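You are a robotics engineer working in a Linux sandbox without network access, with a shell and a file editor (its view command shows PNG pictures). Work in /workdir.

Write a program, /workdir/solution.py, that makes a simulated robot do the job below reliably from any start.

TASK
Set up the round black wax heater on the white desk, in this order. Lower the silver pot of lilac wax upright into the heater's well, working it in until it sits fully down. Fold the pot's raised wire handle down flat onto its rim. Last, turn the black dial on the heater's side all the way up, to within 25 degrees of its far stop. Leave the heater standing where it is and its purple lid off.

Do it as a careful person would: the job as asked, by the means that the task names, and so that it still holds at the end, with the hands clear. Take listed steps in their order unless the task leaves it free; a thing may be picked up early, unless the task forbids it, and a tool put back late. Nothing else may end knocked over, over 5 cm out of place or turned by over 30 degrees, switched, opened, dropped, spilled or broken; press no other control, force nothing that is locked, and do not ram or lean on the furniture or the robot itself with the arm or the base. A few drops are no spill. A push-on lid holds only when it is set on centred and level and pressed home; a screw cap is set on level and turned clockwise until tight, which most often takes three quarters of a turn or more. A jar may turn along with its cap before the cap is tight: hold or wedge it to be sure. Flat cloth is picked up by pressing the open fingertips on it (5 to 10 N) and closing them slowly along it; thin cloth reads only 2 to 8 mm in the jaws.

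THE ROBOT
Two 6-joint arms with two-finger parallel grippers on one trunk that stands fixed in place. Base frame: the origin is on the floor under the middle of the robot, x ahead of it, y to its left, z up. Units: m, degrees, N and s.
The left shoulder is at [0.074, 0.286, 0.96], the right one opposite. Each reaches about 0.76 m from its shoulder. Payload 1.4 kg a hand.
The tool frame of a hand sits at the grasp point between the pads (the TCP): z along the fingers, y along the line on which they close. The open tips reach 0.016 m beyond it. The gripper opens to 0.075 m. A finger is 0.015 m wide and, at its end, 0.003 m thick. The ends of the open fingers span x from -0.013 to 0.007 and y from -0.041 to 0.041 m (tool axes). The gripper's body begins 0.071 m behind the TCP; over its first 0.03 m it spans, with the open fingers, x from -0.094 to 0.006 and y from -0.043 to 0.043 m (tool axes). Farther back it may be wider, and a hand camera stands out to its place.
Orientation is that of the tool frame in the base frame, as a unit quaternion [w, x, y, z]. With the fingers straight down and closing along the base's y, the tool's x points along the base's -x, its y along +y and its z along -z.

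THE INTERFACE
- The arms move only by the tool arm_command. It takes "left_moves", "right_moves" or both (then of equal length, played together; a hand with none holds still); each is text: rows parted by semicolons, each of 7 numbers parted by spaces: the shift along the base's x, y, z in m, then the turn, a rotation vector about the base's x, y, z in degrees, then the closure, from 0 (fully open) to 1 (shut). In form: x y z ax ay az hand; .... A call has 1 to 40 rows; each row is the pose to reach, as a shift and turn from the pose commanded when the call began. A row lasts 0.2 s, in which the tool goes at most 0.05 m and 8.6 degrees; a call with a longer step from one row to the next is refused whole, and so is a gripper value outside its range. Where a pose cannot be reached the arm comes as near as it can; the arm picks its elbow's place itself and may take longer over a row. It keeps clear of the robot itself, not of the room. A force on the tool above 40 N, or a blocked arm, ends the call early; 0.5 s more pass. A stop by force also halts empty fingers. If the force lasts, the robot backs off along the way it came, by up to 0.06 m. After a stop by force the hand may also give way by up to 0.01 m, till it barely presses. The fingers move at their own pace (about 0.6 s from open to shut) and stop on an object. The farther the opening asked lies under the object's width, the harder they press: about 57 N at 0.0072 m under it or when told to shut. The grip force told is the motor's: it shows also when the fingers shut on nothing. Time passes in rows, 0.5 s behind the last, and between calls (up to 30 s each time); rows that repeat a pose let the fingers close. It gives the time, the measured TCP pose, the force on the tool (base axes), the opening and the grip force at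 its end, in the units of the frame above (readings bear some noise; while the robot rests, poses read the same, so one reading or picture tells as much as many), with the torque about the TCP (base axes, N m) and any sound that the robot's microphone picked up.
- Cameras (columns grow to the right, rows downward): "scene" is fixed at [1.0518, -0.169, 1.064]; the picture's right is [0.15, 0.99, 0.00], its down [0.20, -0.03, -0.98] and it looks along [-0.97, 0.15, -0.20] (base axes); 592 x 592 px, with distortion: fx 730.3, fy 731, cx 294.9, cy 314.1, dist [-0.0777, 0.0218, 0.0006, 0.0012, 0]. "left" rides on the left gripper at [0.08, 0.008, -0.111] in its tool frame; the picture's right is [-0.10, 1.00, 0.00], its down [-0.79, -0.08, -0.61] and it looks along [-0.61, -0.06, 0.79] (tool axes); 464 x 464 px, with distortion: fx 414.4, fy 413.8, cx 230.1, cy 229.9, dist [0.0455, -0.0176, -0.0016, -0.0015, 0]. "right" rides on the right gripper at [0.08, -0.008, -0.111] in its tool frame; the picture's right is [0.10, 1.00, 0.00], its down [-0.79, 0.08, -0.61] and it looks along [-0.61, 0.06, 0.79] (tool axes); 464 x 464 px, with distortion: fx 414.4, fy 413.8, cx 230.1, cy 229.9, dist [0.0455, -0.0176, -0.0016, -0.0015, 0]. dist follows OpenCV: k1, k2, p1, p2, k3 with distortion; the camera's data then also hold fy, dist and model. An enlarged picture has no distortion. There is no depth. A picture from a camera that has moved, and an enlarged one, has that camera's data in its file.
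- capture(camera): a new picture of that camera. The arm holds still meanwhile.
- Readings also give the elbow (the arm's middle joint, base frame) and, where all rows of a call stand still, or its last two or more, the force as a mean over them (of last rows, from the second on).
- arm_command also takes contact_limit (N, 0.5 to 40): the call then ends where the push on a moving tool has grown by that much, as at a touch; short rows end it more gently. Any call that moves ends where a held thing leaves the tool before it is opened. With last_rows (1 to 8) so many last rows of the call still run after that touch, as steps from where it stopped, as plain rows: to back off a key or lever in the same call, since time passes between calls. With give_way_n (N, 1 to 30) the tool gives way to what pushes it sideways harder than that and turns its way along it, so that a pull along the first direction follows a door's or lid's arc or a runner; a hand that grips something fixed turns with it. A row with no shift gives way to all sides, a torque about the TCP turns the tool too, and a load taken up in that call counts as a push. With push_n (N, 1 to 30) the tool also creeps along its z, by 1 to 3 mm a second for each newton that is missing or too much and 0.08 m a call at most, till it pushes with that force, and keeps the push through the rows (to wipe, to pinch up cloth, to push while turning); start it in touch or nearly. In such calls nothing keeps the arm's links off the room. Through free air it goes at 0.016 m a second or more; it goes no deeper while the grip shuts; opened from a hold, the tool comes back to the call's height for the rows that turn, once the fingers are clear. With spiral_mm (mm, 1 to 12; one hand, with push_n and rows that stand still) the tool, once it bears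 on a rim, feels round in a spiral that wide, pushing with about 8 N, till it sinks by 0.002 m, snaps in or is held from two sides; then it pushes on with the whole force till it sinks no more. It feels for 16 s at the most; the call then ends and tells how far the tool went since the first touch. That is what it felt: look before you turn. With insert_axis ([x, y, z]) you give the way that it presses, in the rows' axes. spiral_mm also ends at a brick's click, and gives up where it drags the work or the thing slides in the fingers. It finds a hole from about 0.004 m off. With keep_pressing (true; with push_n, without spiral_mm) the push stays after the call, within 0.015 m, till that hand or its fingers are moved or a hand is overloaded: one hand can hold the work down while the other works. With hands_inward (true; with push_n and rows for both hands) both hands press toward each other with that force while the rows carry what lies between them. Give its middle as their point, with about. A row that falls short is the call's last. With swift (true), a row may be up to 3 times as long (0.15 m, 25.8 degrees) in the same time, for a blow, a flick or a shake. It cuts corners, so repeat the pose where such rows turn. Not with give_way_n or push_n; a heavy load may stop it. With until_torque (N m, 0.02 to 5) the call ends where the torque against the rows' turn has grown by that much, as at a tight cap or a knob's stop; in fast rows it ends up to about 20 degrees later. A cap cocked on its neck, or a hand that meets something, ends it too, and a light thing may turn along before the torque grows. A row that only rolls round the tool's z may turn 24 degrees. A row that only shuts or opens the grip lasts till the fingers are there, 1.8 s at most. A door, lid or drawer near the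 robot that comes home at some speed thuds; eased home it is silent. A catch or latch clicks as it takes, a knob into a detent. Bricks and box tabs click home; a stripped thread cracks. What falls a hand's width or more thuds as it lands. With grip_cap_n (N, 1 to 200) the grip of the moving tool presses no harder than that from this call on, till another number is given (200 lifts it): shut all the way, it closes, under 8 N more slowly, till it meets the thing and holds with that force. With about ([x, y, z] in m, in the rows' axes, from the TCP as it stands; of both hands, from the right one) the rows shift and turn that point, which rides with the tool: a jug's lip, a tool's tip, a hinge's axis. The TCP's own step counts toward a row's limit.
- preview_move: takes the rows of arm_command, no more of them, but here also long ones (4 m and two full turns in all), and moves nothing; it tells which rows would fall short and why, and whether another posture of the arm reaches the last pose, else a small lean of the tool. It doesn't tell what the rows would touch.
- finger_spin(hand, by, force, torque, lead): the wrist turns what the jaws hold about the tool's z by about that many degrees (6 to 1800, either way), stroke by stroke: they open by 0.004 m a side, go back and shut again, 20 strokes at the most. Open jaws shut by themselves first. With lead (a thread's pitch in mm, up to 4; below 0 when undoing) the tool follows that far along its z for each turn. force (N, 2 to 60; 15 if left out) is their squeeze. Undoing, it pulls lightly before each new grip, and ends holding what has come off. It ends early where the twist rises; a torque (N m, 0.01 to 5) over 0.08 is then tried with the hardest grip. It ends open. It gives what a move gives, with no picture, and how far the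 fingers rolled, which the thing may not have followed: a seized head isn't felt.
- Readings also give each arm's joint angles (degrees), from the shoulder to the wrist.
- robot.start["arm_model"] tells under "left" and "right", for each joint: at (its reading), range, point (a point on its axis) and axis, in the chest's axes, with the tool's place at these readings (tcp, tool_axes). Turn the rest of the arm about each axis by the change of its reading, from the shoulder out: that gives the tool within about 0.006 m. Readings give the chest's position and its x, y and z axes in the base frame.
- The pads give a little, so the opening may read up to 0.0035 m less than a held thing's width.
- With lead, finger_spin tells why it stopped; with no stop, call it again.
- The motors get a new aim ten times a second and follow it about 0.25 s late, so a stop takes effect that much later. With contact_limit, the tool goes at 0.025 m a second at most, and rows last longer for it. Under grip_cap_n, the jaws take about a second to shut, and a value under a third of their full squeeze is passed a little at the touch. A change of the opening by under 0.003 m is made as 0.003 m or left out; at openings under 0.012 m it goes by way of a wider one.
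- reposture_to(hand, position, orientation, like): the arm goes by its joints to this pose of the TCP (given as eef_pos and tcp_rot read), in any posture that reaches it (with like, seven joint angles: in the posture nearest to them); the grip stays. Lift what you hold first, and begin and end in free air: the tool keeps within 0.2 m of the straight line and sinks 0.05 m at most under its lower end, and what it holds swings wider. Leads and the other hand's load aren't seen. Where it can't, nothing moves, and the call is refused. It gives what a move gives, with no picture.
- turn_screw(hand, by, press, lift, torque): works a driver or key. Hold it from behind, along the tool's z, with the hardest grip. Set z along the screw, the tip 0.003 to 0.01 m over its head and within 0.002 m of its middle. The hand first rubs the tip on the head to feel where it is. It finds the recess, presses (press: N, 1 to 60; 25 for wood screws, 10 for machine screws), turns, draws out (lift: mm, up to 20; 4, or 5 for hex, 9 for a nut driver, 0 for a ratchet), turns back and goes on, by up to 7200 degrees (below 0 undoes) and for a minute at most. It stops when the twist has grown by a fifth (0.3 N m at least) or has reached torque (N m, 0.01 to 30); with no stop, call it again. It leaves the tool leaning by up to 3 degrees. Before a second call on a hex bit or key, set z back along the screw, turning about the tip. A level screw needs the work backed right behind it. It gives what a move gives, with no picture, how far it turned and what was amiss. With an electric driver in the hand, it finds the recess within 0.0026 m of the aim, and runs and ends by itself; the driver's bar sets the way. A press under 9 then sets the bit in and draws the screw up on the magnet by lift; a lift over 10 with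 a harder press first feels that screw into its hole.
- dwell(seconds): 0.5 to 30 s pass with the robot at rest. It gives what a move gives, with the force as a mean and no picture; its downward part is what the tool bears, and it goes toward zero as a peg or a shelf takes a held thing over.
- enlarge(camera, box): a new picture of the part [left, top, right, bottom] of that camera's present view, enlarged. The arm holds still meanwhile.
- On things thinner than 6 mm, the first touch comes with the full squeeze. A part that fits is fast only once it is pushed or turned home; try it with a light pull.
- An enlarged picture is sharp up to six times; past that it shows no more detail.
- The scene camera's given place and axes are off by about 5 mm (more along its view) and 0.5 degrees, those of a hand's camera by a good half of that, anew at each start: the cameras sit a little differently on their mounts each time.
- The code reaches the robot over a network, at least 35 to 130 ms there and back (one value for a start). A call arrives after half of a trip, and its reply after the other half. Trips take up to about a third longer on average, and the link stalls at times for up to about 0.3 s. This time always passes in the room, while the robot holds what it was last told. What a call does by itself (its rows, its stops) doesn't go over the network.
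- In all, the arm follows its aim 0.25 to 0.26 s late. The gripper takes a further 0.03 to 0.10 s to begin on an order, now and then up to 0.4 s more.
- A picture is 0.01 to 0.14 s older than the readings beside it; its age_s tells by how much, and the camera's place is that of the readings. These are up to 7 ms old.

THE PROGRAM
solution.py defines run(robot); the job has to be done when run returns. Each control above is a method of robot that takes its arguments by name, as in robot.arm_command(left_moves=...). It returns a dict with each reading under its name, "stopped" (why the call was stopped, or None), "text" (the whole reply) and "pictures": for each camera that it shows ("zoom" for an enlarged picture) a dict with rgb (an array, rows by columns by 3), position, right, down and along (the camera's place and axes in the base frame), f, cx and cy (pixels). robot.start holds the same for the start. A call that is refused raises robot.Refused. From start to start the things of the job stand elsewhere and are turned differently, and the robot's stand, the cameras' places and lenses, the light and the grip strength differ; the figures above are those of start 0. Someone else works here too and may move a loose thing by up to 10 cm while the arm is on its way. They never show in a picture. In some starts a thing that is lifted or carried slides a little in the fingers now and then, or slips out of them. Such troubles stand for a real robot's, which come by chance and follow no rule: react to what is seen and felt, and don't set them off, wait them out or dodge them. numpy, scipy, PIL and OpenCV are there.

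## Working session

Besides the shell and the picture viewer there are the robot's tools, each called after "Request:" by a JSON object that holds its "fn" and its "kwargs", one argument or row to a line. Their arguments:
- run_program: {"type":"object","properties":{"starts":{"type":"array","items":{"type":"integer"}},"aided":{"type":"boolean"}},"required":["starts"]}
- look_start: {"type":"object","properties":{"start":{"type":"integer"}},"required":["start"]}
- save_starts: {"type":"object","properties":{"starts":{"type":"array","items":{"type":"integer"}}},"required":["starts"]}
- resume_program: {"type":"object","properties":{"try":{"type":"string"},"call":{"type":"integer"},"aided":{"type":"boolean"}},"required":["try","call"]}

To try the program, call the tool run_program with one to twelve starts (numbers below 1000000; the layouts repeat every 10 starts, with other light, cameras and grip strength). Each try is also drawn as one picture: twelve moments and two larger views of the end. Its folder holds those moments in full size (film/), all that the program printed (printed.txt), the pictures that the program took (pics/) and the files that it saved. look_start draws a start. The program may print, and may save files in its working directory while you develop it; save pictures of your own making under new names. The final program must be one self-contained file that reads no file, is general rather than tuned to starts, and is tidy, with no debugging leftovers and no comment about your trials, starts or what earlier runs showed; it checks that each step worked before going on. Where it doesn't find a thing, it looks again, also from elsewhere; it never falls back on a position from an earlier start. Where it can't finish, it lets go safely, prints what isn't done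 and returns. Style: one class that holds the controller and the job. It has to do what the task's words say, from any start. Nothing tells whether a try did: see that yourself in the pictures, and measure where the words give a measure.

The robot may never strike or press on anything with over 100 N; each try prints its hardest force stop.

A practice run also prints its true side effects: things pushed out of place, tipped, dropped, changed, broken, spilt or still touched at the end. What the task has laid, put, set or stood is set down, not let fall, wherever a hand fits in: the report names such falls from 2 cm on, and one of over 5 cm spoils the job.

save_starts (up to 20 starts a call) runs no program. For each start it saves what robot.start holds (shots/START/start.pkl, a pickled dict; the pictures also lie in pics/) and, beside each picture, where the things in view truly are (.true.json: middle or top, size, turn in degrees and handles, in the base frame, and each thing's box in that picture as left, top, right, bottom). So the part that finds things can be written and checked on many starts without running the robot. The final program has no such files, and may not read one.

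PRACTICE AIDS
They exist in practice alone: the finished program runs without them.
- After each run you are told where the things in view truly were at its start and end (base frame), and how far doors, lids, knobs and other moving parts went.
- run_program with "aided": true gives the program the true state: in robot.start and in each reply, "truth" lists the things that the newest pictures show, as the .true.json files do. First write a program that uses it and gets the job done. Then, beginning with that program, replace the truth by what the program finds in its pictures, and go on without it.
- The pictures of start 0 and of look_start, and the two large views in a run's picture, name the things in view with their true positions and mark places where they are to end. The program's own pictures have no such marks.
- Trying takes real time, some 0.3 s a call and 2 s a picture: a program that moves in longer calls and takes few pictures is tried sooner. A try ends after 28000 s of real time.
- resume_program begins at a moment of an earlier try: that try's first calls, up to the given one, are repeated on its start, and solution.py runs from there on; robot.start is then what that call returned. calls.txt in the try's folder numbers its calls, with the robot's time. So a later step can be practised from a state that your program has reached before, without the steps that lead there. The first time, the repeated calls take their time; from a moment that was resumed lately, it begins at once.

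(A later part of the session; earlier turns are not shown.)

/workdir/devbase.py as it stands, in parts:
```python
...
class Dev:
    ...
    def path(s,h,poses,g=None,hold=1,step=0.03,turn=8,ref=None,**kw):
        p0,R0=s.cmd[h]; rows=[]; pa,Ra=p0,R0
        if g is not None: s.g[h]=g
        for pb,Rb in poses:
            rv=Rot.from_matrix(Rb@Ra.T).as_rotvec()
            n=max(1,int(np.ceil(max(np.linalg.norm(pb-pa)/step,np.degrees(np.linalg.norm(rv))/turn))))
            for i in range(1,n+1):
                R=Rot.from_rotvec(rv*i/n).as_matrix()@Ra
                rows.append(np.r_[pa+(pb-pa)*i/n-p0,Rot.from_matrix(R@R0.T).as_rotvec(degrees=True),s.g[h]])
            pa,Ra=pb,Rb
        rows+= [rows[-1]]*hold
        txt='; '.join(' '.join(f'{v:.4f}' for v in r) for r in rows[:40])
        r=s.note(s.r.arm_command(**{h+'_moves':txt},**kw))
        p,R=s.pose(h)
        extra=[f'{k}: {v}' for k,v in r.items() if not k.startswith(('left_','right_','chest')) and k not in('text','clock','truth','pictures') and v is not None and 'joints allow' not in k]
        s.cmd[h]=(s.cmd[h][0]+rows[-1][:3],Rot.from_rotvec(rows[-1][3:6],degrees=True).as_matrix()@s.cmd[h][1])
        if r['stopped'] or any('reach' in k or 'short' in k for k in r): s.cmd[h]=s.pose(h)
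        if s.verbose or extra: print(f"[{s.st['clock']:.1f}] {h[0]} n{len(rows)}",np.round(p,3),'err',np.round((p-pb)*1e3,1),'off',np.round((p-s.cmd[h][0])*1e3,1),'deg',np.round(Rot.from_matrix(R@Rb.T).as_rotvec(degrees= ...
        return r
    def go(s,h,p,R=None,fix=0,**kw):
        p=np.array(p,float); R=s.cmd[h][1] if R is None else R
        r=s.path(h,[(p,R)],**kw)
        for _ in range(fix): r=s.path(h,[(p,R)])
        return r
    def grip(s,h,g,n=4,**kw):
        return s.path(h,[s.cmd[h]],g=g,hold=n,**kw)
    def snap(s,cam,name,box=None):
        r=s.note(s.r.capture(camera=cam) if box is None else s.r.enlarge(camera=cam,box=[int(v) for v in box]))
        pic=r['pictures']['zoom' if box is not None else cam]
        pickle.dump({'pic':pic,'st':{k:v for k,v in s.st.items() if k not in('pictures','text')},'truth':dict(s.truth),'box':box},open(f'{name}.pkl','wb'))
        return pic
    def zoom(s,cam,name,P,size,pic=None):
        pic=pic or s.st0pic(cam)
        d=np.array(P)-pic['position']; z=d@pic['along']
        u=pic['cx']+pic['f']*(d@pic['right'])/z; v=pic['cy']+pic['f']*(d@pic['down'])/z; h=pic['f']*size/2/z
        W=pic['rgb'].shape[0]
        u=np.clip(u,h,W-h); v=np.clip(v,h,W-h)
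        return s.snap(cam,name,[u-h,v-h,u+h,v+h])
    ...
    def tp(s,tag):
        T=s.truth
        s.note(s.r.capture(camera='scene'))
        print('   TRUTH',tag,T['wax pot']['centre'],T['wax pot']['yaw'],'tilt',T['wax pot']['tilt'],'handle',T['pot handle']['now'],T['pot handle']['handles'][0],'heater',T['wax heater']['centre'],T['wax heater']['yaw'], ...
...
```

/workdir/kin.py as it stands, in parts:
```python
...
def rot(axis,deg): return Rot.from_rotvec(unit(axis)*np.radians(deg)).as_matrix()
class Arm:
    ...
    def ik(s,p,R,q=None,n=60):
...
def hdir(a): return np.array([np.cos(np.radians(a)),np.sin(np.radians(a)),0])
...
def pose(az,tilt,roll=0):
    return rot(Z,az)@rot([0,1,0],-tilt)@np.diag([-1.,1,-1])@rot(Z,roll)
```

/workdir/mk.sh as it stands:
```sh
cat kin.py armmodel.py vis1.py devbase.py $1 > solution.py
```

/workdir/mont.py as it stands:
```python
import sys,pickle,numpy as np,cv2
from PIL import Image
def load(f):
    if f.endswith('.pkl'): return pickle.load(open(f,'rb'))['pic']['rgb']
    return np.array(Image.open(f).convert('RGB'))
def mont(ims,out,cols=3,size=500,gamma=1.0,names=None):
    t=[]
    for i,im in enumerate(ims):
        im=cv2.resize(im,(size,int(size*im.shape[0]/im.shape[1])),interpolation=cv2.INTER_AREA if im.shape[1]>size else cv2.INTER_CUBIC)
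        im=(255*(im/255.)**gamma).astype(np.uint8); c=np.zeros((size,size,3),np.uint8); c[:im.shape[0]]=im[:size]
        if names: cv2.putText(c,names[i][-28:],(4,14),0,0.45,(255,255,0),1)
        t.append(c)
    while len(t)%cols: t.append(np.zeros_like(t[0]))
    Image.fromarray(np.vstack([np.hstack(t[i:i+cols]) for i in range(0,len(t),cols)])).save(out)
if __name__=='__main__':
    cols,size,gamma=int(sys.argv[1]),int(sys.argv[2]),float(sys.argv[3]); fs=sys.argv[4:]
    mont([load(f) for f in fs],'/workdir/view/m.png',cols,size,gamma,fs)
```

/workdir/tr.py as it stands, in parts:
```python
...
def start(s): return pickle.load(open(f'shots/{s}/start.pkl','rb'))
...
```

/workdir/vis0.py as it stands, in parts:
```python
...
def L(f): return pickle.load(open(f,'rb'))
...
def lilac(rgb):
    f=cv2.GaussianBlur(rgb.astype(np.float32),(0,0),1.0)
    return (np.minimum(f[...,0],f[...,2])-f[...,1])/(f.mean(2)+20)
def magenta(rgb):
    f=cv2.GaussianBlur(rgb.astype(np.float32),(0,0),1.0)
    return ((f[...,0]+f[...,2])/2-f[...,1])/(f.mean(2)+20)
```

Request:
{"fn": "run_program", "kwargs": {
  "starts": [8],
  "aided": true
}}

```text
start 8: the program ran to its end; ended at 69 s after 104 calls; force stops 0; side effects: none; picture: runs/005_start8/film.png
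truly, at the start (base frame, m): wax pot middle [0.657, -0.153, 0.773], turned 96.0 degrees; wax heater well top [0.417, 0.001, 0.764], turned -45.0 degrees; pot handle middle [0.657, -0.153, 0.846], turned to 90.0 degrees (shut 0.0, open 100.0); heater dial middle [0.455, -0.085, 0.786], turned to 0.0 degrees (shut 0.0, open 240.0); wax heater lid middle [0.255, 0.212, 0.76], turned -45.0 degrees; wax heater middle [0.417, 0.001, 0.783], turned -45.0 degrees; wax heater cord middle [0.487, 0.052, 0.747]; wax heater plug middle [0.533, 0.113, 0.76], turned -27.0 degrees; mouse middle [0.554, 0.235, 0.761], turned -37.0 degrees; round mouse mat middle [0.564, 0.178, 0.741], turned -45.0 degrees; mouse cord middle [0.541, 0.279, 0.752]; silver striped mouse middle [0.614, 0.185, 0.761], turned -31.0 degrees
truly, at the end (base frame, m): wax pot middle [0.421, 0.001, 0.797], turned 119.0 degrees; wax heater well top [0.417, 0.001, 0.764], turned -45.0 degrees; pot handle middle [0.412, -0.003, 0.868], turned to 75.2 degrees (shut 0.0, open 100.0); heater dial middle [0.455, -0.085, 0.786], turned to 0.0 degrees (shut 0.0, open 240.0); wax heater middle [0.417, 0.001, 0.783], turned -45.0 degrees; wax heater cord middle [0.487, 0.052, 0.747]; wax heater plug middle [0.533, 0.113, 0.76], turned -27.0 degrees; wax heater lid middle [0.255, 0.212, 0.76], turned -45.0 degrees; round mouse mat middle [0.564, 0.178, 0.741], turned -45.0 degrees; screw middle [0.299, 0.377, 0.742], turned -38.0 degrees; mouse middle [0.554, 0.235, 0.761], turned -37.0 degrees; screw middle [0.312, 0.384, 0.742], turned -55.0 degrees; mouse cord middle [0.541, 0.279, 0.752]; screw middle [0.329, 0.397, 0.742], turned -50.0 degrees; screw middle [0.313, 0.398, 0.742], turned -43.0 degrees; silver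 striped mouse middle [0.614, 0.185, 0.761], turned -31.0 degrees
truly, parts that move: pot handle turns from 0 (shut) to 100 (open) degrees: 90 at the start, 51.7 to 90 on the way, 75.2 at the end; heater dial turns from 0 (shut) to 240 (open) degrees: 0 at the start, 0 to 0 on the way, 0 at the end; ctrl key slides from 0 (shut) to 3 (open) mm: -0 at the start, -0 to -0 on the way, -0 at the end; fn key slides from 0 (shut) to 3 (open) mm: -0 at the start, -0 to -0 on the way, -0 at the end; alt key slides from 0 (shut) to 3 (open) mm: -0 at the start, -0 to -0 on the way, -0 at the end; shift key slides from 0 (shut) to 3 (open) mm: -0 at the start, -0 to -0 on the way, -0 at the end; z key slides from 0 (shut) to 3 (open) mm: -0 at the start, -0 to -0 on the way, -0 at the end; x key slides from 0 (shut) to 3 (open) mm: -0 at the start, -0 to -0 on the way, -0 at the end
] heater [0.417, 0.001, 0.783] -45.0 dial 0.0
   TRUTH down [1.8, 1.3, -1.7][-0.005 -0.006 -0.011] [0.412, 0.001, 0.851] 119.0 tilt 4 handle 65.2 [0.391, -0.005, 0.941] heater [0.417, 0.001, 0.783] -45.0 dial 0.0
   TRUTH down [0.5, -0.1, -0.4][ 0.    -0.003  0.001] [0.415, 0.003, 0.842] 119.0 tilt 12 handle 51.7 [0.396, -0.002, 0.93] heater [0.417, 0.001, 0.783] -45.0 dial 0.0
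OFFSET [0, -0.004, 0]
   TRUTH corr [0.418, -0.003, 0.861] 120.0 tilt 3 handle 68.1 [0.395, -0.01, 0.952] heater [0.417, 0.001, 0.783] -45.0 dial 0.0
   TRUTH down [-0.3, 1.5, -1.3][-0.009 -0.005 -0.012] [0.419, -0.003, 0.85] 120.0 tilt 3 handle 67.1 [0.395, -0.01, 0.94] heater [0.417, 0.001, 0.783] -45.0 dial 0.0
   TRUTH down [0.0, 0.6, -1.3][-0.009 -0.006 -0.01 ] [0.419, -0.003, 0.83] 120.0 tilt 3 handle 66.7 [0.396, -0.011, 0.92] heater [0.417, 0.001, 0.783] -45.0 dial 0.0
   TRUTH down [0.2, 0.6, -0.5][-0.009 -0.005 -0.01 ] [0.419, -0.003, 0.808] 120.0 tilt 3 handle 66.7 [0.396, -0.011, 0.898] heater [0.417, 0.001, 0.783] -45.0 dial 0.0
   TRUTH down [-0.9, 1.1, 5.1][-0.007 -0.003  0.003] [0.421, 0.0, 0.8] 119.0 tilt 3 handle 64.7 [0.398, -0.008, 0.889] heater [0.417, 0.001, 0.783] -45.0 dial 0.0
OFFSET [0, 0, 0]
   TRUTH corr [0.419, 0.0, 0.866] 120.0 tilt 3 handle 68.2 [0.397, -0.007, 0.956] heater [0.417, 0.001, 0.783] -45.0 dial 0.0
   TRUTH down [0.5, -0.1, -1.2][-0.008 -0.007 -0.011] [0.42, 0.001, 0.851] 120.0 tilt 3 handle 67.8 [0.397, -0.006, 0.942] heater [0.417, 0.001, 0.783] -45.0 dial 0.0
   TRUTH down [0.0, -0.6, -0.9][-0.008 -0.006 -0.01 ] [0.42, 0.002, 0.83] 120.0 tilt 3 handle 67.7 [0.398, -0.006, 0.92] heater [0.417, 0.001, 0.783] -45.0 dial 0.0
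   TRUTH down [0.3, 0.3, 0.1][-0.008 -0.006 -0.01 ] [0.42, 0.002, 0.808] 120.0 tilt 3 handle 67.7 [0.397, -0.006, 0.898] heater [0.417, 0.001, 0.783] -45.0 dial 0.0
   TRUTH down [0.3, 0.1, 7.0][-0.006 -0.005  0.004] [0.42, 0.002, 0.799] 119.0 tilt 2 handle 67.6 [0.4, -0.005, 0.89] heater [0.417, 0.001, 0.783] -45.0 dial 0.0
[67.8] r n5 [0.408 0.013 0.891] err [-1.6 -0.3  2.8] off [-1.6 -0.3  2.8] deg [ 0.4  0.5 -0.1] F [-1.0, -1.4, 2.8] w 0.0372
   TRUTH open [0.421, 0.001, 0.797] 119.0 tilt 0 handle 75.2 [0.407, -0.006, 0.89] heater [0.417, 0.001, 0.783] -45.0 dial 0.0
[69.0] r n3 [ 0.386 -0.007  0.936] err [ 2.   2.2 -1.9] off [ 2.   2.2 -1.9] deg [ 0.3 -0.  -0. ] F [3.5, 0.6, -1.3] w 0.0372
   TRUTH back [0.421, 0.001, 0.797] 119.0 tilt 0 handle 75.2 [0.407, -0.006, 0.89] heater [0.417, 0.001, 0.783] -45.0 dial 0.0
```

```bash
cd /workdir; sed 's/heater \[.*//' runs/005_start8/printed.txt | head -36 | cut -c1-200; cd runs/005_start8; python3 ../../mont.py 4 440 0.7 r0.04.pkl r-0.002.pkl r3.pkl s3.pkl l5.pkl s5.pkl l7.pkl s7.pkl
```

```text
[2.6] l n10 [0.338 0.172 1.002] err [ 1.2 -1.  -0.9] off [ 1.2 -1.  -0.9] deg [0.4 0.1 0.4] F [2.9, -2.1, 1.6] w 0.075
   TRUTH  [0.657, -0.153, 0.773] 96.0 tilt 0 handle 90.0 [0.657, -0.153, 0.868] 
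[6.0] r n14 [ 0.609 -0.164  0.957] err [-3.7  0.1  3.6] off [-3.7  0.1  3.6] deg [ 0.1 -0.1 -0.2] F [-8.2, -2.4, -2.3] w 0.075
   TRUTH  [0.657, -0.153, 0.773] 96.0 tilt 0 handle 90.0 [0.657, -0.153, 0.868] 
[7.3] r n3 [ 0.63  -0.158  0.914] err [-4.5  0.2  3.7] off [-4.5  0.2  3.7] deg [ 0.   0.2 -0.3] F [-6.7, -1.0, 0.0] w 0.075
   TRUTH  [0.657, -0.153, 0.773] 96.0 tilt 0 handle 90.0 [0.657, -0.153, 0.868] 
[8.7] r n3 [ 0.655 -0.151  0.872] err [-2.9  1.5  5.3] off [-2.9  1.5  5.3] deg [ 0.1 -0.1 -0.3] F [-7.8, -1.7, -0.4] w 0.075
tilt 35 [ 18.6038  53.481   56.9806  34.6281  92.7326 -79.9461]
[10.7] r n5 [ 0.654 -0.152  0.867] err [-3.9  0.7  0.9] off [-3.9  0.7  0.9] deg [-0.3  0.8  0.2] F [-6.2, -1.8, 0.2] w 0.0012
   TRUTH grip [0.674, -0.153, 0.773] 95.0 tilt 0 handle 63.5 [0.647, -0.155, 0.862] 
[12.5] r n5 [ 0.646 -0.154  0.878] err [-11.6  -1.5 -18.5] off [-11.6  -1.5 -18.5] deg [-1.2  3.7  0.2] F [-2.9, 0.0, -3.0] w 0.0012
   TRUTH lift [0.662, -0.155, 0.782] 95.0 tilt 1 handle 66.2 [0.639, -0.157, 0.872] 
[14.6] r n7 [ 0.556 -0.105  0.869] err [-12.1  -8.5 -27.3] off [-12.1  -8.5 -27.3] deg [-1.6  4.6 -0.8] F [5.4, 2.2, -5.7] w 0.0012
[16.3] r n6 [ 0.559 -0.104  0.949] err [ -9.5  -8.1 -32.5] off [ -9.5  -8.1 -32.5] deg [-1.8  4.9 -0.8] F [0.8, 0.8, -5.5] w 0.0012
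   TRUTH up [0.57, -0.102, 0.856] 119.0 tilt 1 handle 67.6 [0.551, -0.114, 0.946] 
[19.2] r n11 [ 0.409 -0.005  0.955] err [ -7.7  -5.7 -21.5] off [ -7.7  -5.7 -21.5] deg [-2.7  3.9  0.2] F [4.7, 4.0, -1.2] w 0.0012
   TRUTH over [0.425, -0.009, 0.861] 120.0 tilt 2 handle 67.4 [0.404, -0.017, 0.952] 
OFFSET [0.004, 0, 0]
   TRUTH corr [0.423, 0.002, 0.868] 120.0 tilt 2 handle 67.4 [0.401, -0.006, 0.958] 
   TRUTH down [0.0, -0.2, 2.7][-0.008 -0.007 -0.007] [0.425, 0.004, 0.855] 120.0 tilt 4 handle 70.6 [0.402, -0.005, 0.945] 
   TRUTH down [-1.8, 0.5, 9.3][-0.008 -0.005  0.012] [0.422, 0.003, 0.85] 119.0 tilt 11 handle 87.3 [0.401, -0.002, 0.942] 
OFFSET [0, 0.004, 0]
   TRUTH corr [0.417, 0.005, 0.867] 119.0 tilt 3 handle 70.2 [0.396, -0.001, 0.958] 
   TRUTH down [1.4, -0.8, -0.6][-0.007 -0.006 -0.01 ] [0.418, 0.006, 0.851] 119.0 tilt 3 handle 69.3 [0.396, 0.0, 0.942] 
   TRUTH down [0.2, 0.2, 0.2][-0.008 -0.006 -0.009] [0.418, 0.006, 0.83] 119.0 tilt 3 handle 69.3 [0.396, 0.0, 0.921] 
   TRUTH down [0.1, -0.1, -1.2][-0.008 -0.008 -0.01 ] [0.417, 0.004, 0.807] 119.0 tilt 3 handle 69.3 [0.396, -0.002, 0.898] 
   TRUTH down [-1.4, -0.7, 8.2][-0.005 -0.007  0.005] [0.418, 0.003, 0.8] 119.0 tilt 3 handle 69.4 [0.399, -0.001, 0.892] 
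OFFSET [-0.004, 0, 0]
   TRUTH corr [0.411, 0.0, 0.863] 119.0 tilt 4 handle 69.4 [0.39, -0.005, 0.954] 
   TRUTH down [1.8, 1.3, -1.7][-0.005 -0.006 -0.011] [0.412, 0.001, 0.851] 119.0 tilt 4 handle 65.2 [0.391, -0.005, 0.941] 
   TRUTH down [0.5, -0.1, -0.4][ 0.    -0.003  0.001] [0.415, 0.003, 0.842] 119.0 tilt 12 handle 51.7 [0.396, -0.002, 0.93] 
OFFSET [0, -0.004, 0]
   TRUTH corr [0.418, -0.003, 0.861] 120.0 tilt 3 handle 68.1 [0.395, -0.01, 0.952] 
   TRUTH down [-0.3, 1.5, -1.3][-0.009 -0.005 -0.012] [0.419, -0.003, 0.85] 120.0 tilt 3 handle 67.1 [0.395, -0.01, 0.94] 
   TRUTH down [0.0, 0.6, -1.3][-0.009 -0.006 -0.01 ] [0.419, -0.003, 0.83] 120.0 tilt 3 handle 66.7 [0.396, -0.011, 0.92] 
   TRUTH down [0.2, 0.6, -0.5][-0.009 -0.005 -0.01 ] [0.419, -0.003, 0.808] 120.0 tilt 3 handle 66.7 [0.396, -0.011, 0.898] 
```

View /workdir/view/m.png

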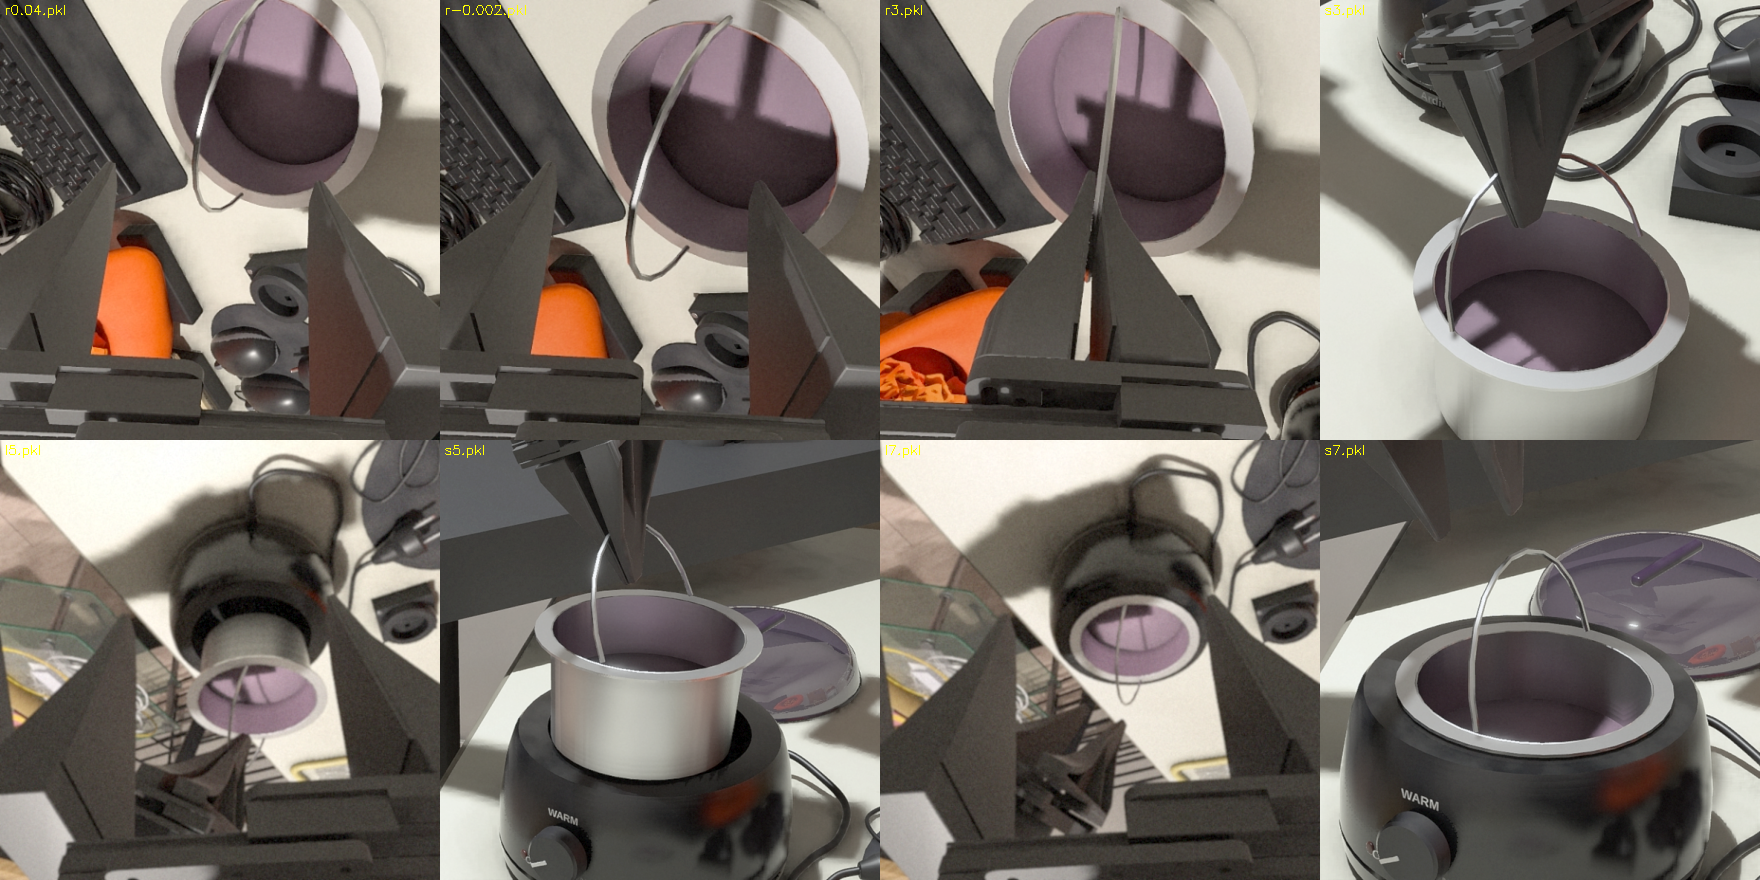

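```bash
cd /workdir; cat > t3.py <<'E'
from kin import *; from tr import *
d=start(0); np.set_printoptions(precision=0,suppress=True,linewidth=170)
A={h:Arm(d['arm_model'][h],np.array(d['chest position'])) for h in('left','right')}
a=A['right']; base=np.array([0.06,-0.3,0])
def ok(a,p,R,q=None):
    q,e=a.ik(p,R,q); return e<1e-3 and q[2]>25 and (q>a.rng[:,0]+3).all() and (q<a.rng[:,1]-3).all(),q
print('azimuth range off radial, level jaws')
for r in (0.45,0.5,0.55,0.6,0.63,0.66,0.68,0.70,0.72,0.74):
    p=base+r*hdir(20)+[0,0,0.875]; out=[]
    for tilt in (0,10,20,30,40,50,60,70):
        g=[dv for dv in range(0,100,5) if ok(a,p,pose(20+dv,tilt))[0]]
        out.append(f'{tilt}:{max(g) if g else "-"}')
    print(r,out)
print('dial')
ax=hdir(113.7)
for D in ([0.42,-0.05,0.786],[0.455,-0.085,0.786],[0.42,0.021,0.786],[0.455,-0.014,0.786]):
  for tilt in (20,30,40,50,60):
    q0=ok(a,np.array(D),pose(113.7,tilt))[1]; g=[]
    for sg in(-1,1):
        q=q0; last=None
        for f in range(0,95,5):
            o,q=ok(a,np.array(D),rot(ax,sg*f)@pose(113.7,tilt),q)
            if not o: break
            last=(sg*f,q)
        g.append(last)
    print(D,tilt,q0,g)
E
python3 t3.py
```

```text
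azimuth range off radial, level jaws
0.45 ['0:95', '10:95', '20:95', '30:95', '40:95', '50:90', '60:85', '70:80']
0.5 ['0:95', '10:95', '20:90', '30:85', '40:85', '50:80', '60:80', '70:75']
0.55 ['0:-', '10:-', '20:5', '30:55', '40:65', '50:70', '60:70', '70:70']
0.6 ['0:-', '10:-', '20:-', '30:-', '40:40', '50:55', '60:60', '70:65']
0.63 ['0:-', '10:-', '20:-', '30:-', '40:20', '50:45', '60:50', '70:60']
0.66 ['0:-', '10:-', '20:-', '30:-', '40:-', '50:25', '60:40', '70:50']
0.68 ['0:-', '10:-', '20:-', '30:-', '40:-', '50:-', '60:35', '70:45']
0.7 ['0:-', '10:-', '20:-', '30:-', '40:-', '50:-', '60:20', '70:35']
0.72 ['0:-', '10:-', '20:-', '30:-', '40:-', '50:-', '60:-', '70:25']
0.74 ['0:-', '10:-', '20:-', '30:-', '40:-', '50:-', '60:-', '70:10']
dial
[0.42, -0.05, 0.786] 20 [ 33.  45.  86.  46.  70. -80.] [(-65, array([ 38.,  47., 146., -80.,  83., -84.])), (20, array([ 32.,  69.,  44.,  85.,  67., -82.]))]
[0.42, -0.05, 0.786] 30 [ 29.  45.  87.  45.  60. -84.] [(-65, array([ 32.,  48., 146., -81.,  67., -86.])), (20, array([ 28.,  67.,  48.,  82.,  59., -85.]))]
[0.42, -0.05, 0.786] 40 [ 25.  46.  88.  45.  50. -88.] [(-65, array([ 26.,  49., 144., -79.,  52., -89.])), (20, array([ 25.,  67.,  51.,  81.,  50., -88.]))]
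[0.42, -0.05, 0.786] 50 [ 22.  49.  87.  47.  40. -93.] [(-70, array([ 21.,  54., 141., -84.,  37., -92.])), (20, array([ 22.,  68.,  53.,  81.,  41., -93.]))]
[0.42, -0.05, 0.786] 60 [  19.   53.   84.   52.   30. -100.] [(-70, array([ 17.,  55., 135., -75.,  24., -96.])), (20, array([ 19.,  70.,  53.,  84.,  32., -98.]))]
[0.455, -0.085, 0.786] 20 [ 27.  48.  80.  51.  70. -87.] [(-65, array([ 28.,  47., 144., -76.,  74., -88.])), (15, array([ 26.,  67.,  47.,  81.,  69., -87.]))]
[0.455, -0.085, 0.786] 30 [ 23.  49.  79.  52.  60. -91.] [(-65, array([ 22.,  47., 143., -74.,  59., -91.])), (15, array([ 23.,  67.,  47.,  81.,  60., -91.]))]
[0.455, -0.085, 0.786] 40 [ 19.  52.  78.  54.  50. -96.] [(-70, array([ 17.,  53., 140., -80.,  44., -93.])), (15, array([ 20.,  68.,  47.,  83.,  51., -95.]))]
[0.455, -0.085, 0.786] 50 [  16.   55.   74.   59.   41. -102.] [(-75, array([ 13.,  58., 135., -83.,  29., -96.])), (10, array([  16.,   65.,   56.,   77.,   42., -101.]))]
[0.455, -0.085, 0.786] 60 [  13.   61.   68.   68.   32. -111.] [(-80, array([  9.,  62., 128., -82.,  16., -99.])), (10, array([  14.,   70.,   51.,   84.,   33., -108.]))]
[0.42, 0.021, 0.786] 20 [ 40.  54.  70.  51.  71. -73.] [(-70, array([ 48.,  53., 135., -79.,  93., -82.])), (10, array([ 39.,  67.,  46.,  72.,  68., -74.]))]
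[0.42, 0.021, 0.786] 30 [ 37.  52.  74.  46.  61. -75.] [(-70, array([ 43.,  53., 136., -82.,  78., -83.])), (15, array([ 35.,  72.,  36.,  79.,  58., -77.]))]
[0.42, 0.021, 0.786] 40 [ 33.  52.  78.  43.  51. -78.] [(-70, array([ 37.,  55., 136., -83.,  63., -85.])), (15, array([ 32.,  69.,  45.,  74.,  48., -79.]))]
[0.42, 0.021, 0.786] 50 [ 30.  53.  79.  40.  40. -80.] [(-70, array([ 32.,  56., 133., -82.,  48., -86.])), (20, array([ 29.,  76.,  35.,  82.,  38., -81.]))]
[0.42, 0.021, 0.786] 60 [ 27.  55.  80.  39.  30. -83.] [(-70, array([ 28.,  58., 129., -79.,  34., -87.])), (20, array([ 27.,  74.,  43.,  77.,  29., -84.]))]
[0.455, -0.014, 0.786] 20 [ 34.  56.  65.  55.  70. -79.] [(-70, array([ 39.,  53., 135., -79.,  85., -85.])), (10, array([ 34.,  71.,  36.,  79.,  69., -80.]))]
[0.455, -0.014, 0.786] 30 [ 31.  55.  68.  53.  60. -82.] [(-70, array([ 34.,  53., 135., -80.,  70., -86.])), (10, array([ 30.,  69.,  42.,  75.,  59., -82.]))]
[0.455, -0.014, 0.786] 40 [ 27.  56.  69.  52.  50. -85.] [(-70, array([ 29.,  54., 133., -79.,  55., -88.])), (10, array([ 27.,  68.,  45.,  73.,  49., -86.]))]
[0.455, -0.014, 0.786] 50 [ 24.  58.  69.  53.  40. -89.] [(-75, array([ 24.,  60., 129., -84.,  41., -90.])), (10, array([ 24.,  69.,  47.,  73.,  40., -89.]))]
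[0.455, -0.014, 0.786] 60 [ 21.  62.  67.  56.  30. -95.] [(-75, array([ 21.,  61., 124., -79.,  27., -92.])), (10, array([ 22.,  72.,  46.,  75.,  30., -94.]))]
```

```bash
cd /workdir; tail -3 runs/005_start8/calls.txt | cut -c1-200; cat > e5.py <<'E'
TIP=np.array([-0.003,0,0.016])
def run(robot):
    d=Dev(robot); T=d.truth; h='right'; d.tp('start')
    P=np.array(T['pot handle']['pivot']); n=hdir(T['wax pot']['yaw']+90)
    R=pose(40,15)
    def at(th,dn,dz): return P+0.059*(np.cos(np.radians(th))*n+np.sin(np.radians(th))*Z)+dn*n+dz*Z-R@TIP
    d.go(h,at(90,-0.025,0.04),R,g=1.0)
    d.zoom('scene','s_tip',at(90,-0.025,0.05),0.1); d.snap(h,'r_tip')
    d.go(h,at(90,-0.02,-0.008),R); d.tp('')
    d.path(h,[(at(th,-0.007,-0.006),R) for th in (80,70,60,50,40)],step=0.006); d.tp('stage1'); d.snap(h,'r_f1'); d.zoom('scene','s_f1',P,0.18)
    d.go(h,at(50,-0.01,0.02),R); d.go(h,at(35,0,0.02),R); d.tp('')
    d.path(h,[(at(th,0,0.001),R) for th in (35,25,15,5)]+[(at(0,0,-0.003),R)],step=0.006); d.tp('stage2'); d.snap(h,'r_f2'); d.zoom('scene','s_f2',P,0.18)
    d.go(h,at(0,0,0.06),R); d.tp('up'); d.snap(h,'r_f3'); d.zoom('scene','s_f3',P,0.18); d.snap('left','l_f3')
    D=np.array(T['heater dial']['centre']); ax=hdir(113.7); R0=pose(113.7,35)
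    d.go(h,D-0.07*ax+[0,0,0.15],R0,g=0.3)
    d.go(h,D-0.035*ax+[0,0,0.04],R0); p=d.snap(h,'r_d0'); d.zoom(h,'rz_d0',D,0.1,p)
    G=D-0.004*ax+0.004*Z
    def pose_at(phi,back=0):
        Q=rot(ax,phi); return D+Q@(G-D-back*R0[:,2]),Q@R0
    d.go(h,*pose_at(-45,0.03)); p=d.snap(h,'r_d1'); d.zoom(h,'rz_d1',D,0.1,p)
    d.go(h,*pose_at(-45),step=0.01); d.snap(h,'r_d2'); d.zoom('scene','s_d2',D,0.25); d.tp('in')
    for k in range(6):
        d.grip(h,1.0,n=6,grip_cap_n=15); d.tp('grip'); 
        if k==0: d.snap(h,'r_d3')
        d.path(h,[pose_at(f) for f in range(-40,6,5)],turn=5); d.tp('turned '+str(d.st['right_ft_torque']))
        if k==0: d.snap(h,'r_d4'); d.zoom('scene','s_d4',D,0.25)
        d.grip(h,0.3,n=2)
        d.path(h,[pose_at(f) for f in range(-5,-46,-10)]); d.tp('back'); d.snap(h,f'r_dk{k}')
    d.go(h,*pose_at(-45,0.04))
E
sh mk.sh e5.py
```

```text
102 69.1 s capture
103 69.2 s capture
104 69.2 s enlarge
```

Request:
{"fn": "resume_program", "kwargs": {
  "try": "005_start8",
  "call": 104,
  "aided": true
}}

```text
start 8: the program ran to its end; ended at 170 s after 86 calls; force stops 0; side effects: none; picture: runs/006_start8/film.png
truly, at the start (base frame, m): wax pot middle [0.657, -0.153, 0.773], turned 96.0 degrees; wax heater well top [0.417, 0.001, 0.764], turned -45.0 degrees; pot handle middle [0.657, -0.153, 0.846], turned to 90.0 degrees (shut 0.0, open 100.0); heater dial middle [0.455, -0.085, 0.786], turned to 0.0 degrees (shut 0.0, open 240.0); wax heater lid middle [0.255, 0.212, 0.76], turned -45.0 degrees; wax heater middle [0.417, 0.001, 0.783], turned -45.0 degrees; wax heater cord middle [0.487, 0.052, 0.747]; wax heater plug middle [0.533, 0.113, 0.76], turned -27.0 degrees; mouse middle [0.554, 0.235,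 0.761], turned -37.0 degrees; round mouse mat middle [0.564, 0.178, 0.741], turned -45.0 degrees; mouse cord middle [0.541, 0.279, 0.752]; silver striped mouse middle [0.614, 0.185, 0.761], turned -31.0 degrees
truly, at the end (base frame, m): wax pot middle [0.425, 0.004, 0.797], turned 123.0 degrees; pot handle middle [0.395, -0.015, 0.845], turned to 18.3 degrees (shut 0.0, open 100.0); heater dial middle [0.465, -0.08, 0.786], turned to 0.1 degrees (shut 0.0, open 240.0); wax heater middle [0.422, 0.004, 0.783], turned -41.0 degrees; wax heater cord middle [0.488, 0.054, 0.747]; wax heater lid middle [0.255, 0.212, 0.76], turned -45.0 degrees; wax heater plug middle [0.533, 0.114, 0.761], turned -27.0 degrees; mouse middle [0.554, 0.235, 0.761], turned -37.0 degrees; mouse cord middle [0.541, 0.279, 0.752]; round mouse mat middle [0.564, 0.178, 0.741], turned -45.0 degrees; silver striped mouse middle [0.614, 0.185, 0.761], turned -31.0 degrees; ctrl key middle [0.801, 0.02, 0.764], slid to -0.0 (shut 0.0, open 0.003); laptop power brick middle [0.735, 0.13, 0.754], turned -53.0 degrees; narrow paint brush middle [0.631, 0.327, 0.773], turned -48.0 degrees; fn key middle [0.818, 0.003, 0.764], slid to -0.0 (shut 0.0, open 0.003); shift key middle [0.819, 0.028, 0.764], slid to -0.0 (shut 0.0, open 0.003)
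truly, parts that move: pot handle turns from 0 (shut) to 100 (open) degrees: 90 at the start, 18.3 to 90 on the way, 18.3 at the end; heater dial turns from 0 (shut) to 240 (open) degrees: 0 at the start, 0 to 0.5 on the way, 0.1 at the end; ctrl key slides from 0 (shut) to 3 (open) mm: -0 at the start, -0 to -0 on the way, -0 at the end; fn key slides from 0 (shut) to 3 (open) mm: -0 at the start, -0 to -0 on the way, -0 at the end; alt key slides from 0 (shut) to 3 (open) mm: -0 at the start, -0 to -0 on the way, -0 at the end; shift key slides from 0 (shut) to 3 (open) mm: -0 at the start, -0 to -0 on the way, -0 at the end; z key slides from 0 (shut) to 3 (open) mm: -0 at the start, -0 to -0 on the way, -0 at the end; space key slides from 0 (shut) to 3 (open) mm: -0 at the start, -0 to -0 on the way, -0 at the end
2, 0.797] 119.0 tilt 0 handle 18.5 [0.371, -0.025, 0.852] heater [0.416, 0.002, 0.783] -45.0 dial 0.2
[140.5] r n3 [ 0.418 -0.107  0.798] err [-39.  -18.6   7.9] off [-39.  -18.6   7.9] deg [-4.  10.6 -0.9] F [-5.3, -3.8, 3.3] w 0.0524
[143.3] r n11 [ 0.417 -0.105  0.777] err [-37.3 -14.9 -11.6] off [-37.3 -14.9 -11.6] deg [-1.9 12.1 -0.4] F [-3.9, -8.6, 13.5] w 0.0532
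   TRUTH back [0.42, 0.002, 0.797] 119.0 tilt 0 handle 18.5 [0.372, -0.025, 0.852] heater [0.417, 0.002, 0.783] -45.0 dial 0.3
[148.3] r n7 [ 0.439 -0.094  0.788] err [-14.7  -4.6  -0.8] off [-14.7  -4.6  -0.8] deg [-1.3  4.4  0.7] F [-1.0, -1.3, 1.3] w 0.0
   TRUTH grip [0.423, 0.003, 0.797] 121.0 tilt 0 handle 18.4 [0.375, -0.026, 0.852] heater [0.42, 0.003, 0.783] -43.0 dial 0.0
[151.6] r n13 [ 0.444 -0.092  0.792] err [-12.9  -3.7   1.9] off [-12.9  -3.7   1.9] deg [-0.4  3.4 -0.1] F [-5.7, -2.6, 0.3] w 0.0
   TRUTH turned [0.06, -0.01, 0.0] [0.423, 0.003, 0.797] 121.0 tilt 0 handle 18.4 [0.375, -0.026, 0.852] heater [0.42, 0.003, 0.783] -43.0 dial 0.0
[153.2] r n3 [ 0.424 -0.101  0.799] err [-32.4 -12.1   8.6] off [-32.4 -12.1   8.6] deg [-2.6  8.9 -0.6] F [2.6, 0.5, 3.2] w 0.052
[156.0] r n11 [ 0.422 -0.101  0.778] err [-32.4 -10.8 -10.4] off [-32.4 -10.8 -10.4] deg [-1.1 10.3  0.3] F [-1.8, -6.0, 9.1] w 0.0528
   TRUTH back [0.423, 0.003, 0.797] 122.0 tilt 0 handle 18.4 [0.375, -0.026, 0.852] heater [0.42, 0.003, 0.783] -42.0 dial 0.0
[160.9] r n7 [ 0.439 -0.094  0.788] err [-14.8  -3.9  -0.9] off [-14.8  -3.9  -0.9] deg [-1.2  4.2  0.6] F [-1.3, -1.2, 0.7] w 0.0
   TRUTH grip [0.424, 0.004, 0.797] 123.0 tilt 0 handle 18.4 [0.377, -0.027, 0.852] heater [0.421, 0.004, 0.783] -41.0 dial 0.0
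[163.9] r n12 [ 0.444 -0.092  0.792] err [-13.1  -3.6   1.9] off [-13.1  -3.6   1.9] deg [-0.1  3.5  0.1] F [-5.7, -2.6, 0.6] w 0.0
   TRUTH turned [0.08, -0.04, 0.03] [0.424, 0.004, 0.797] 123.0 tilt 0 handle 18.4 [0.377, -0.027, 0.852] heater [0.421, 0.004, 0.783] -41.0 dial 0.0
[165.7] r n3 [ 0.427 -0.1    0.797] err [-30.1 -11.1   7.2] off [-30.1 -11.1   7.2] deg [-2.1  8.2 -0.3] F [-1.0, -2.5, 3.7] w 0.0524
[168.5] r n11 [ 0.424 -0.099  0.779] err [-29.9  -9.6  -9.5] off [-29.9  -9.6  -9.5] deg [-1.5  9.6  0.1] F [-2.5, -5.1, 7.7] w 0.0532
   TRUTH back [0.425, 0.004, 0.797] 123.0 tilt 0 handle 18.3 [0.377, -0.027, 0.852] heater [0.422, 0.004, 0.783] -41.0 dial 0.0
[169.8] r n3 [ 0.429 -0.123  0.808] err [-12.9  -3.   -3.9] off [-12.9  -3.   -3.9] deg [-1.5  4.3  0.5] F [4.9, 2.3, -3.6] w 0.053
```

```bash
cd /workdir; sed -i "s/'off',np.round((p-s.cmd\[h\]\[0\])\*1e3,1),//" devbase.py; head -30 runs/006_start8/printed.txt | sed 's/off \[[^]]*\]//' | cut -c1-170; cd runs/006_start8; python3 ../../mont.py 4 440 0.7 s_tip.pkl s_f1.pkl s_f2.pkl r_f2.pkl rz_d0.pkl r_d2.pkl s_d2.pkl s_d4.pkl
```

```text
   TRUTH start [0.421, 0.001, 0.797] 119.0 tilt 0 handle 75.2 [0.407, -0.006, 0.89] heater [0.417, 0.001, 0.783] -45.0 dial 0.0
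[72.3] r n12 [0.434 0.007 0.951] err [-3.  -1.4  4.7]  deg [ 0.1 -0.7  0.6] F [-11.2, -8.6, -3.7] w 0.0
[73.6] r n3 [0.429 0.004 0.893] err [-4.2 -2.7 -6. ]  deg [-1.1  1.2  0.5] F [5.9, 5.7, 0.6] w 0.0
   TRUTH  [0.421, 0.001, 0.797] 119.0 tilt 0 handle 75.2 [0.407, -0.006, 0.89] heater [0.417, 0.001, 0.783] -45.0 dial 0.0
[76.8] r n13 [ 0.381 -0.027  0.877] err [-1.2 -4.9 -2.5]  deg [-0.6  0.8 -0.1] F [4.9, 2.9, -0.1] w 0.0
   TRUTH stage1 [0.42, 0.001, 0.797] 119.0 tilt 0 handle 23.1 [0.373, -0.025, 0.856] heater [0.417, 0.001, 0.783] -45.0 dial 0.0
[78.2] r n3 [ 0.39  -0.02   0.916] err [-1.3 -3.1  2.7]  deg [ 0.1  0.1 -0. ] F [-2.4, -3.0, -1.1] w 0.0
[79.1] r n2 [ 0.372 -0.031  0.899] err [-1.3 -3.9 -2.9]  deg [-0.6  1.1  0.1] F [4.4, 3.2, -0.1] w 0.0
   TRUTH  [0.42, 0.001, 0.797] 119.0 tilt 0 handle 23.1 [0.373, -0.025, 0.856] heater [0.417, 0.001, 0.783] -45.0 dial 0.0
[82.4] r n13 [ 0.362 -0.037  0.849] err [-2.4 -4.7  4.5]  deg [-0.2  0.6  0. ] F [1.0, -0.1, 1.3] w 0.0
   TRUTH stage2 [0.42, 0.001, 0.797] 119.0 tilt 0 handle 18.9 [0.372, -0.026, 0.852] heater [0.417, 0.001, 0.783] -45.0 dial 0.0
[83.9] r n4 [ 0.361 -0.037  0.903] err [-2.6 -4.7 -4.9]  deg [-0.6  1.   0.1] F [-1.5, -2.4, -4.1] w 0.0
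   TRUTH up [0.42, 0.001, 0.797] 119.0 tilt 0 handle 18.9 [0.372, -0.026, 0.852] heater [0.417, 0.001, 0.783] -45.0 dial 0.0
[86.7] r n11 [ 0.49  -0.143  0.938] err [7.1 5.7 1.8]  deg [-0.2 -4.2 -2.8] F [-9.0, 0.2, -3.5] w 0.0524 right hand out of reach, approached as far as the arm can: row 10
[88.3] r n5 [ 0.457 -0.123  0.83 ] err [-11.7  -6.2   3.5]  deg [-1.1  3.3  0.2] F [-3.2, -1.4, 1.8] w 0.0524
[90.4] r n7 [ 0.43  -0.117  0.8  ] err [-14.9  -4.3  -6.7]  deg [-2.1  4.6  0.7] F [3.9, 1.4, -1.9] w 0.0524
[91.8] r n4 [ 0.442 -0.1    0.79 ] err [-12.1 -10.5   0.7]  deg [-1.5  3.9 -0.4] F [-2.3, -4.3, 3.3] w 0.0524
   TRUTH in [0.42, 0.001, 0.797] 119.0 tilt 0 handle 18.9 [0.372, -0.026, 0.852] heater [0.417, 0.001, 0.783] -45.0 dial 0.5
[97.2] r n7 [ 0.452 -0.097  0.796] err [-2.3 -7.5  7.5]  deg [-1.3  1.4 -0.4] F [-0.4, -2.4, 3.6] w 0.0
   TRUTH grip [0.42, 0.001, 0.797] 119.0 tilt 0 handle 18.8 [0.372, -0.026, 0.852] heater [0.417, 0.001, 0.783] -45.0 dial -0.0
[100.5] r n13 [ 0.446 -0.1    0.79 ] err [-10.7 -11.1   0.4]  deg [-1.4  3.5 -0.3] F [-8.7, -4.1, 1.9] w 0.0
   TRUTH turned [0.01, -0.02, -0.07] [0.42, 0.001, 0.797] 119.0 tilt 0 handle 18.8 [0.372, -0.026, 0.852] heater [0.417, 0.001, 0.783] -45.0 dial 0.1
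[102.2] r n3 [ 0.445 -0.099  0.79 ] err [-11.7 -10.5   0.1]  deg [-1.7  3.6 -0.1] F [-2.6, -3.0, 0.5] w 0.052
[105.0] r n11 [ 0.45  -0.098  0.788] err [-4.2 -8.2 -1.3]  deg [-2.6  2.7 -0.8] F [2.6, 0.9, -1.8] w 0.052
   TRUTH back [0.42, 0.001, 0.797] 119.0 tilt 0 handle 18.8 [0.371, -0.026, 0.852] heater [0.417, 0.001, 0.783] -45.0 dial -0.0
[110.1] r n7 [ 0.454 -0.097  0.793] err [-0.5 -7.4  3.8]  deg [-1.7  1.5 -0.9] F [2.9, -0.9, -1.3] w 0.0002
   TRUTH grip [0.42, 0.001, 0.797] 119.0 tilt 0 handle 18.7 [0.371, -0.026, 0.852] heater [0.417, 0.001, 0.783] -45.0 dial -0.0
[113.3] r n13 [ 0.44  -0.101  0.789] err [-16.7 -12.7  -1.3]  deg [-2.3  4.9 -0.1] F [-5.5, -4.3, -0.6] w 0.0
   TRUTH turned [-0.01, -0.06, 0.0] [0.42, 0.001, 0.797] 119.0 tilt 0 handle 18.7 [0.371, -0.026, 0.852] heater [0.417, 0.002, 0.783] -45.0 dial 0.1
[114.9] r n3 [ 0.42  -0.11   0.796] err [-37.2 -21.1   5.8]  deg [-4.8 10.4 -0.8] F [2.7, -2.7, 4.1] w 0.052
```

View /workdir/view/m.png

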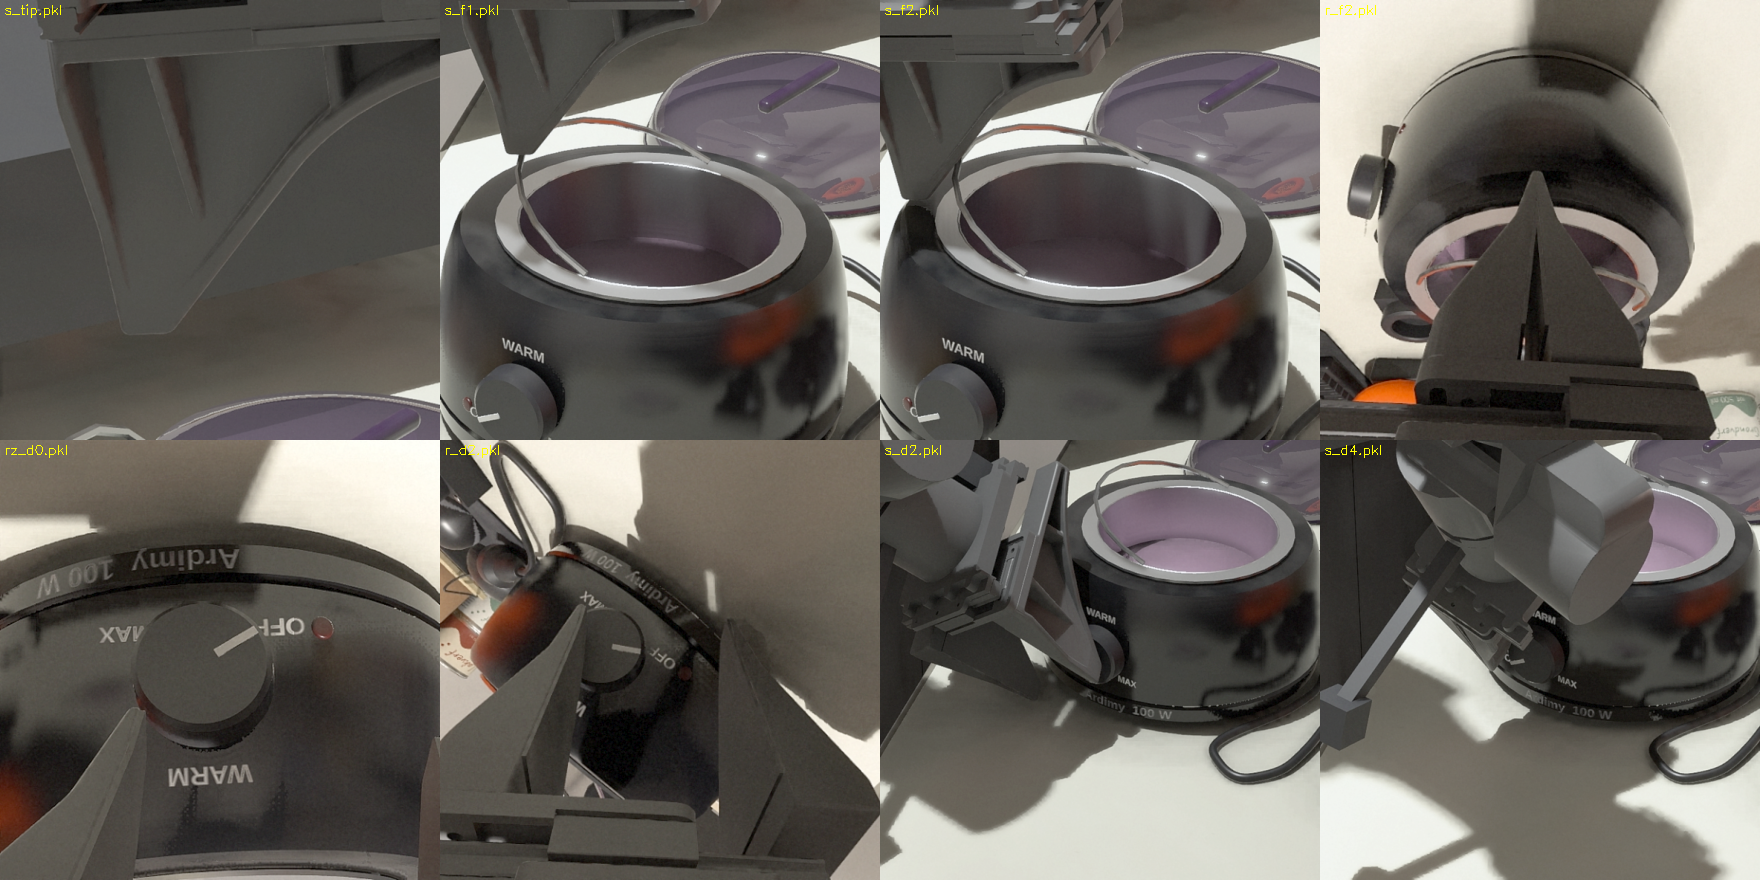

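```bash
cd /workdir; python3 - <<'E'
from vis0 import *; from mont import mont
fs=['002_start3/h_pot','002_start3/h_pot2','003_start1/r2','005_start8/r0.04','005_start8/s5','005_start8/l5','006_start8/r_f1','006_start8/r_f3','006_start8/s_f3','003_start1/s5']
ims=[];ims2=[]
for f in fs:
    rgb=L(f'runs/{f}.pkl')['pic']['rgb']; l=lilac(rgb); m=magenta(rgb)
    ims.append(rgb); ims2.append(cv2.applyColorMap(np.clip(l*1000+80,0,255).astype(np.uint8),cv2.COLORMAP_JET)[...,::-1])
mont(ims[:5]+ims2[:5]+ims[5:]+ims2[5:],'view/m.png',5,320)
E
```

```text
(no output)
```

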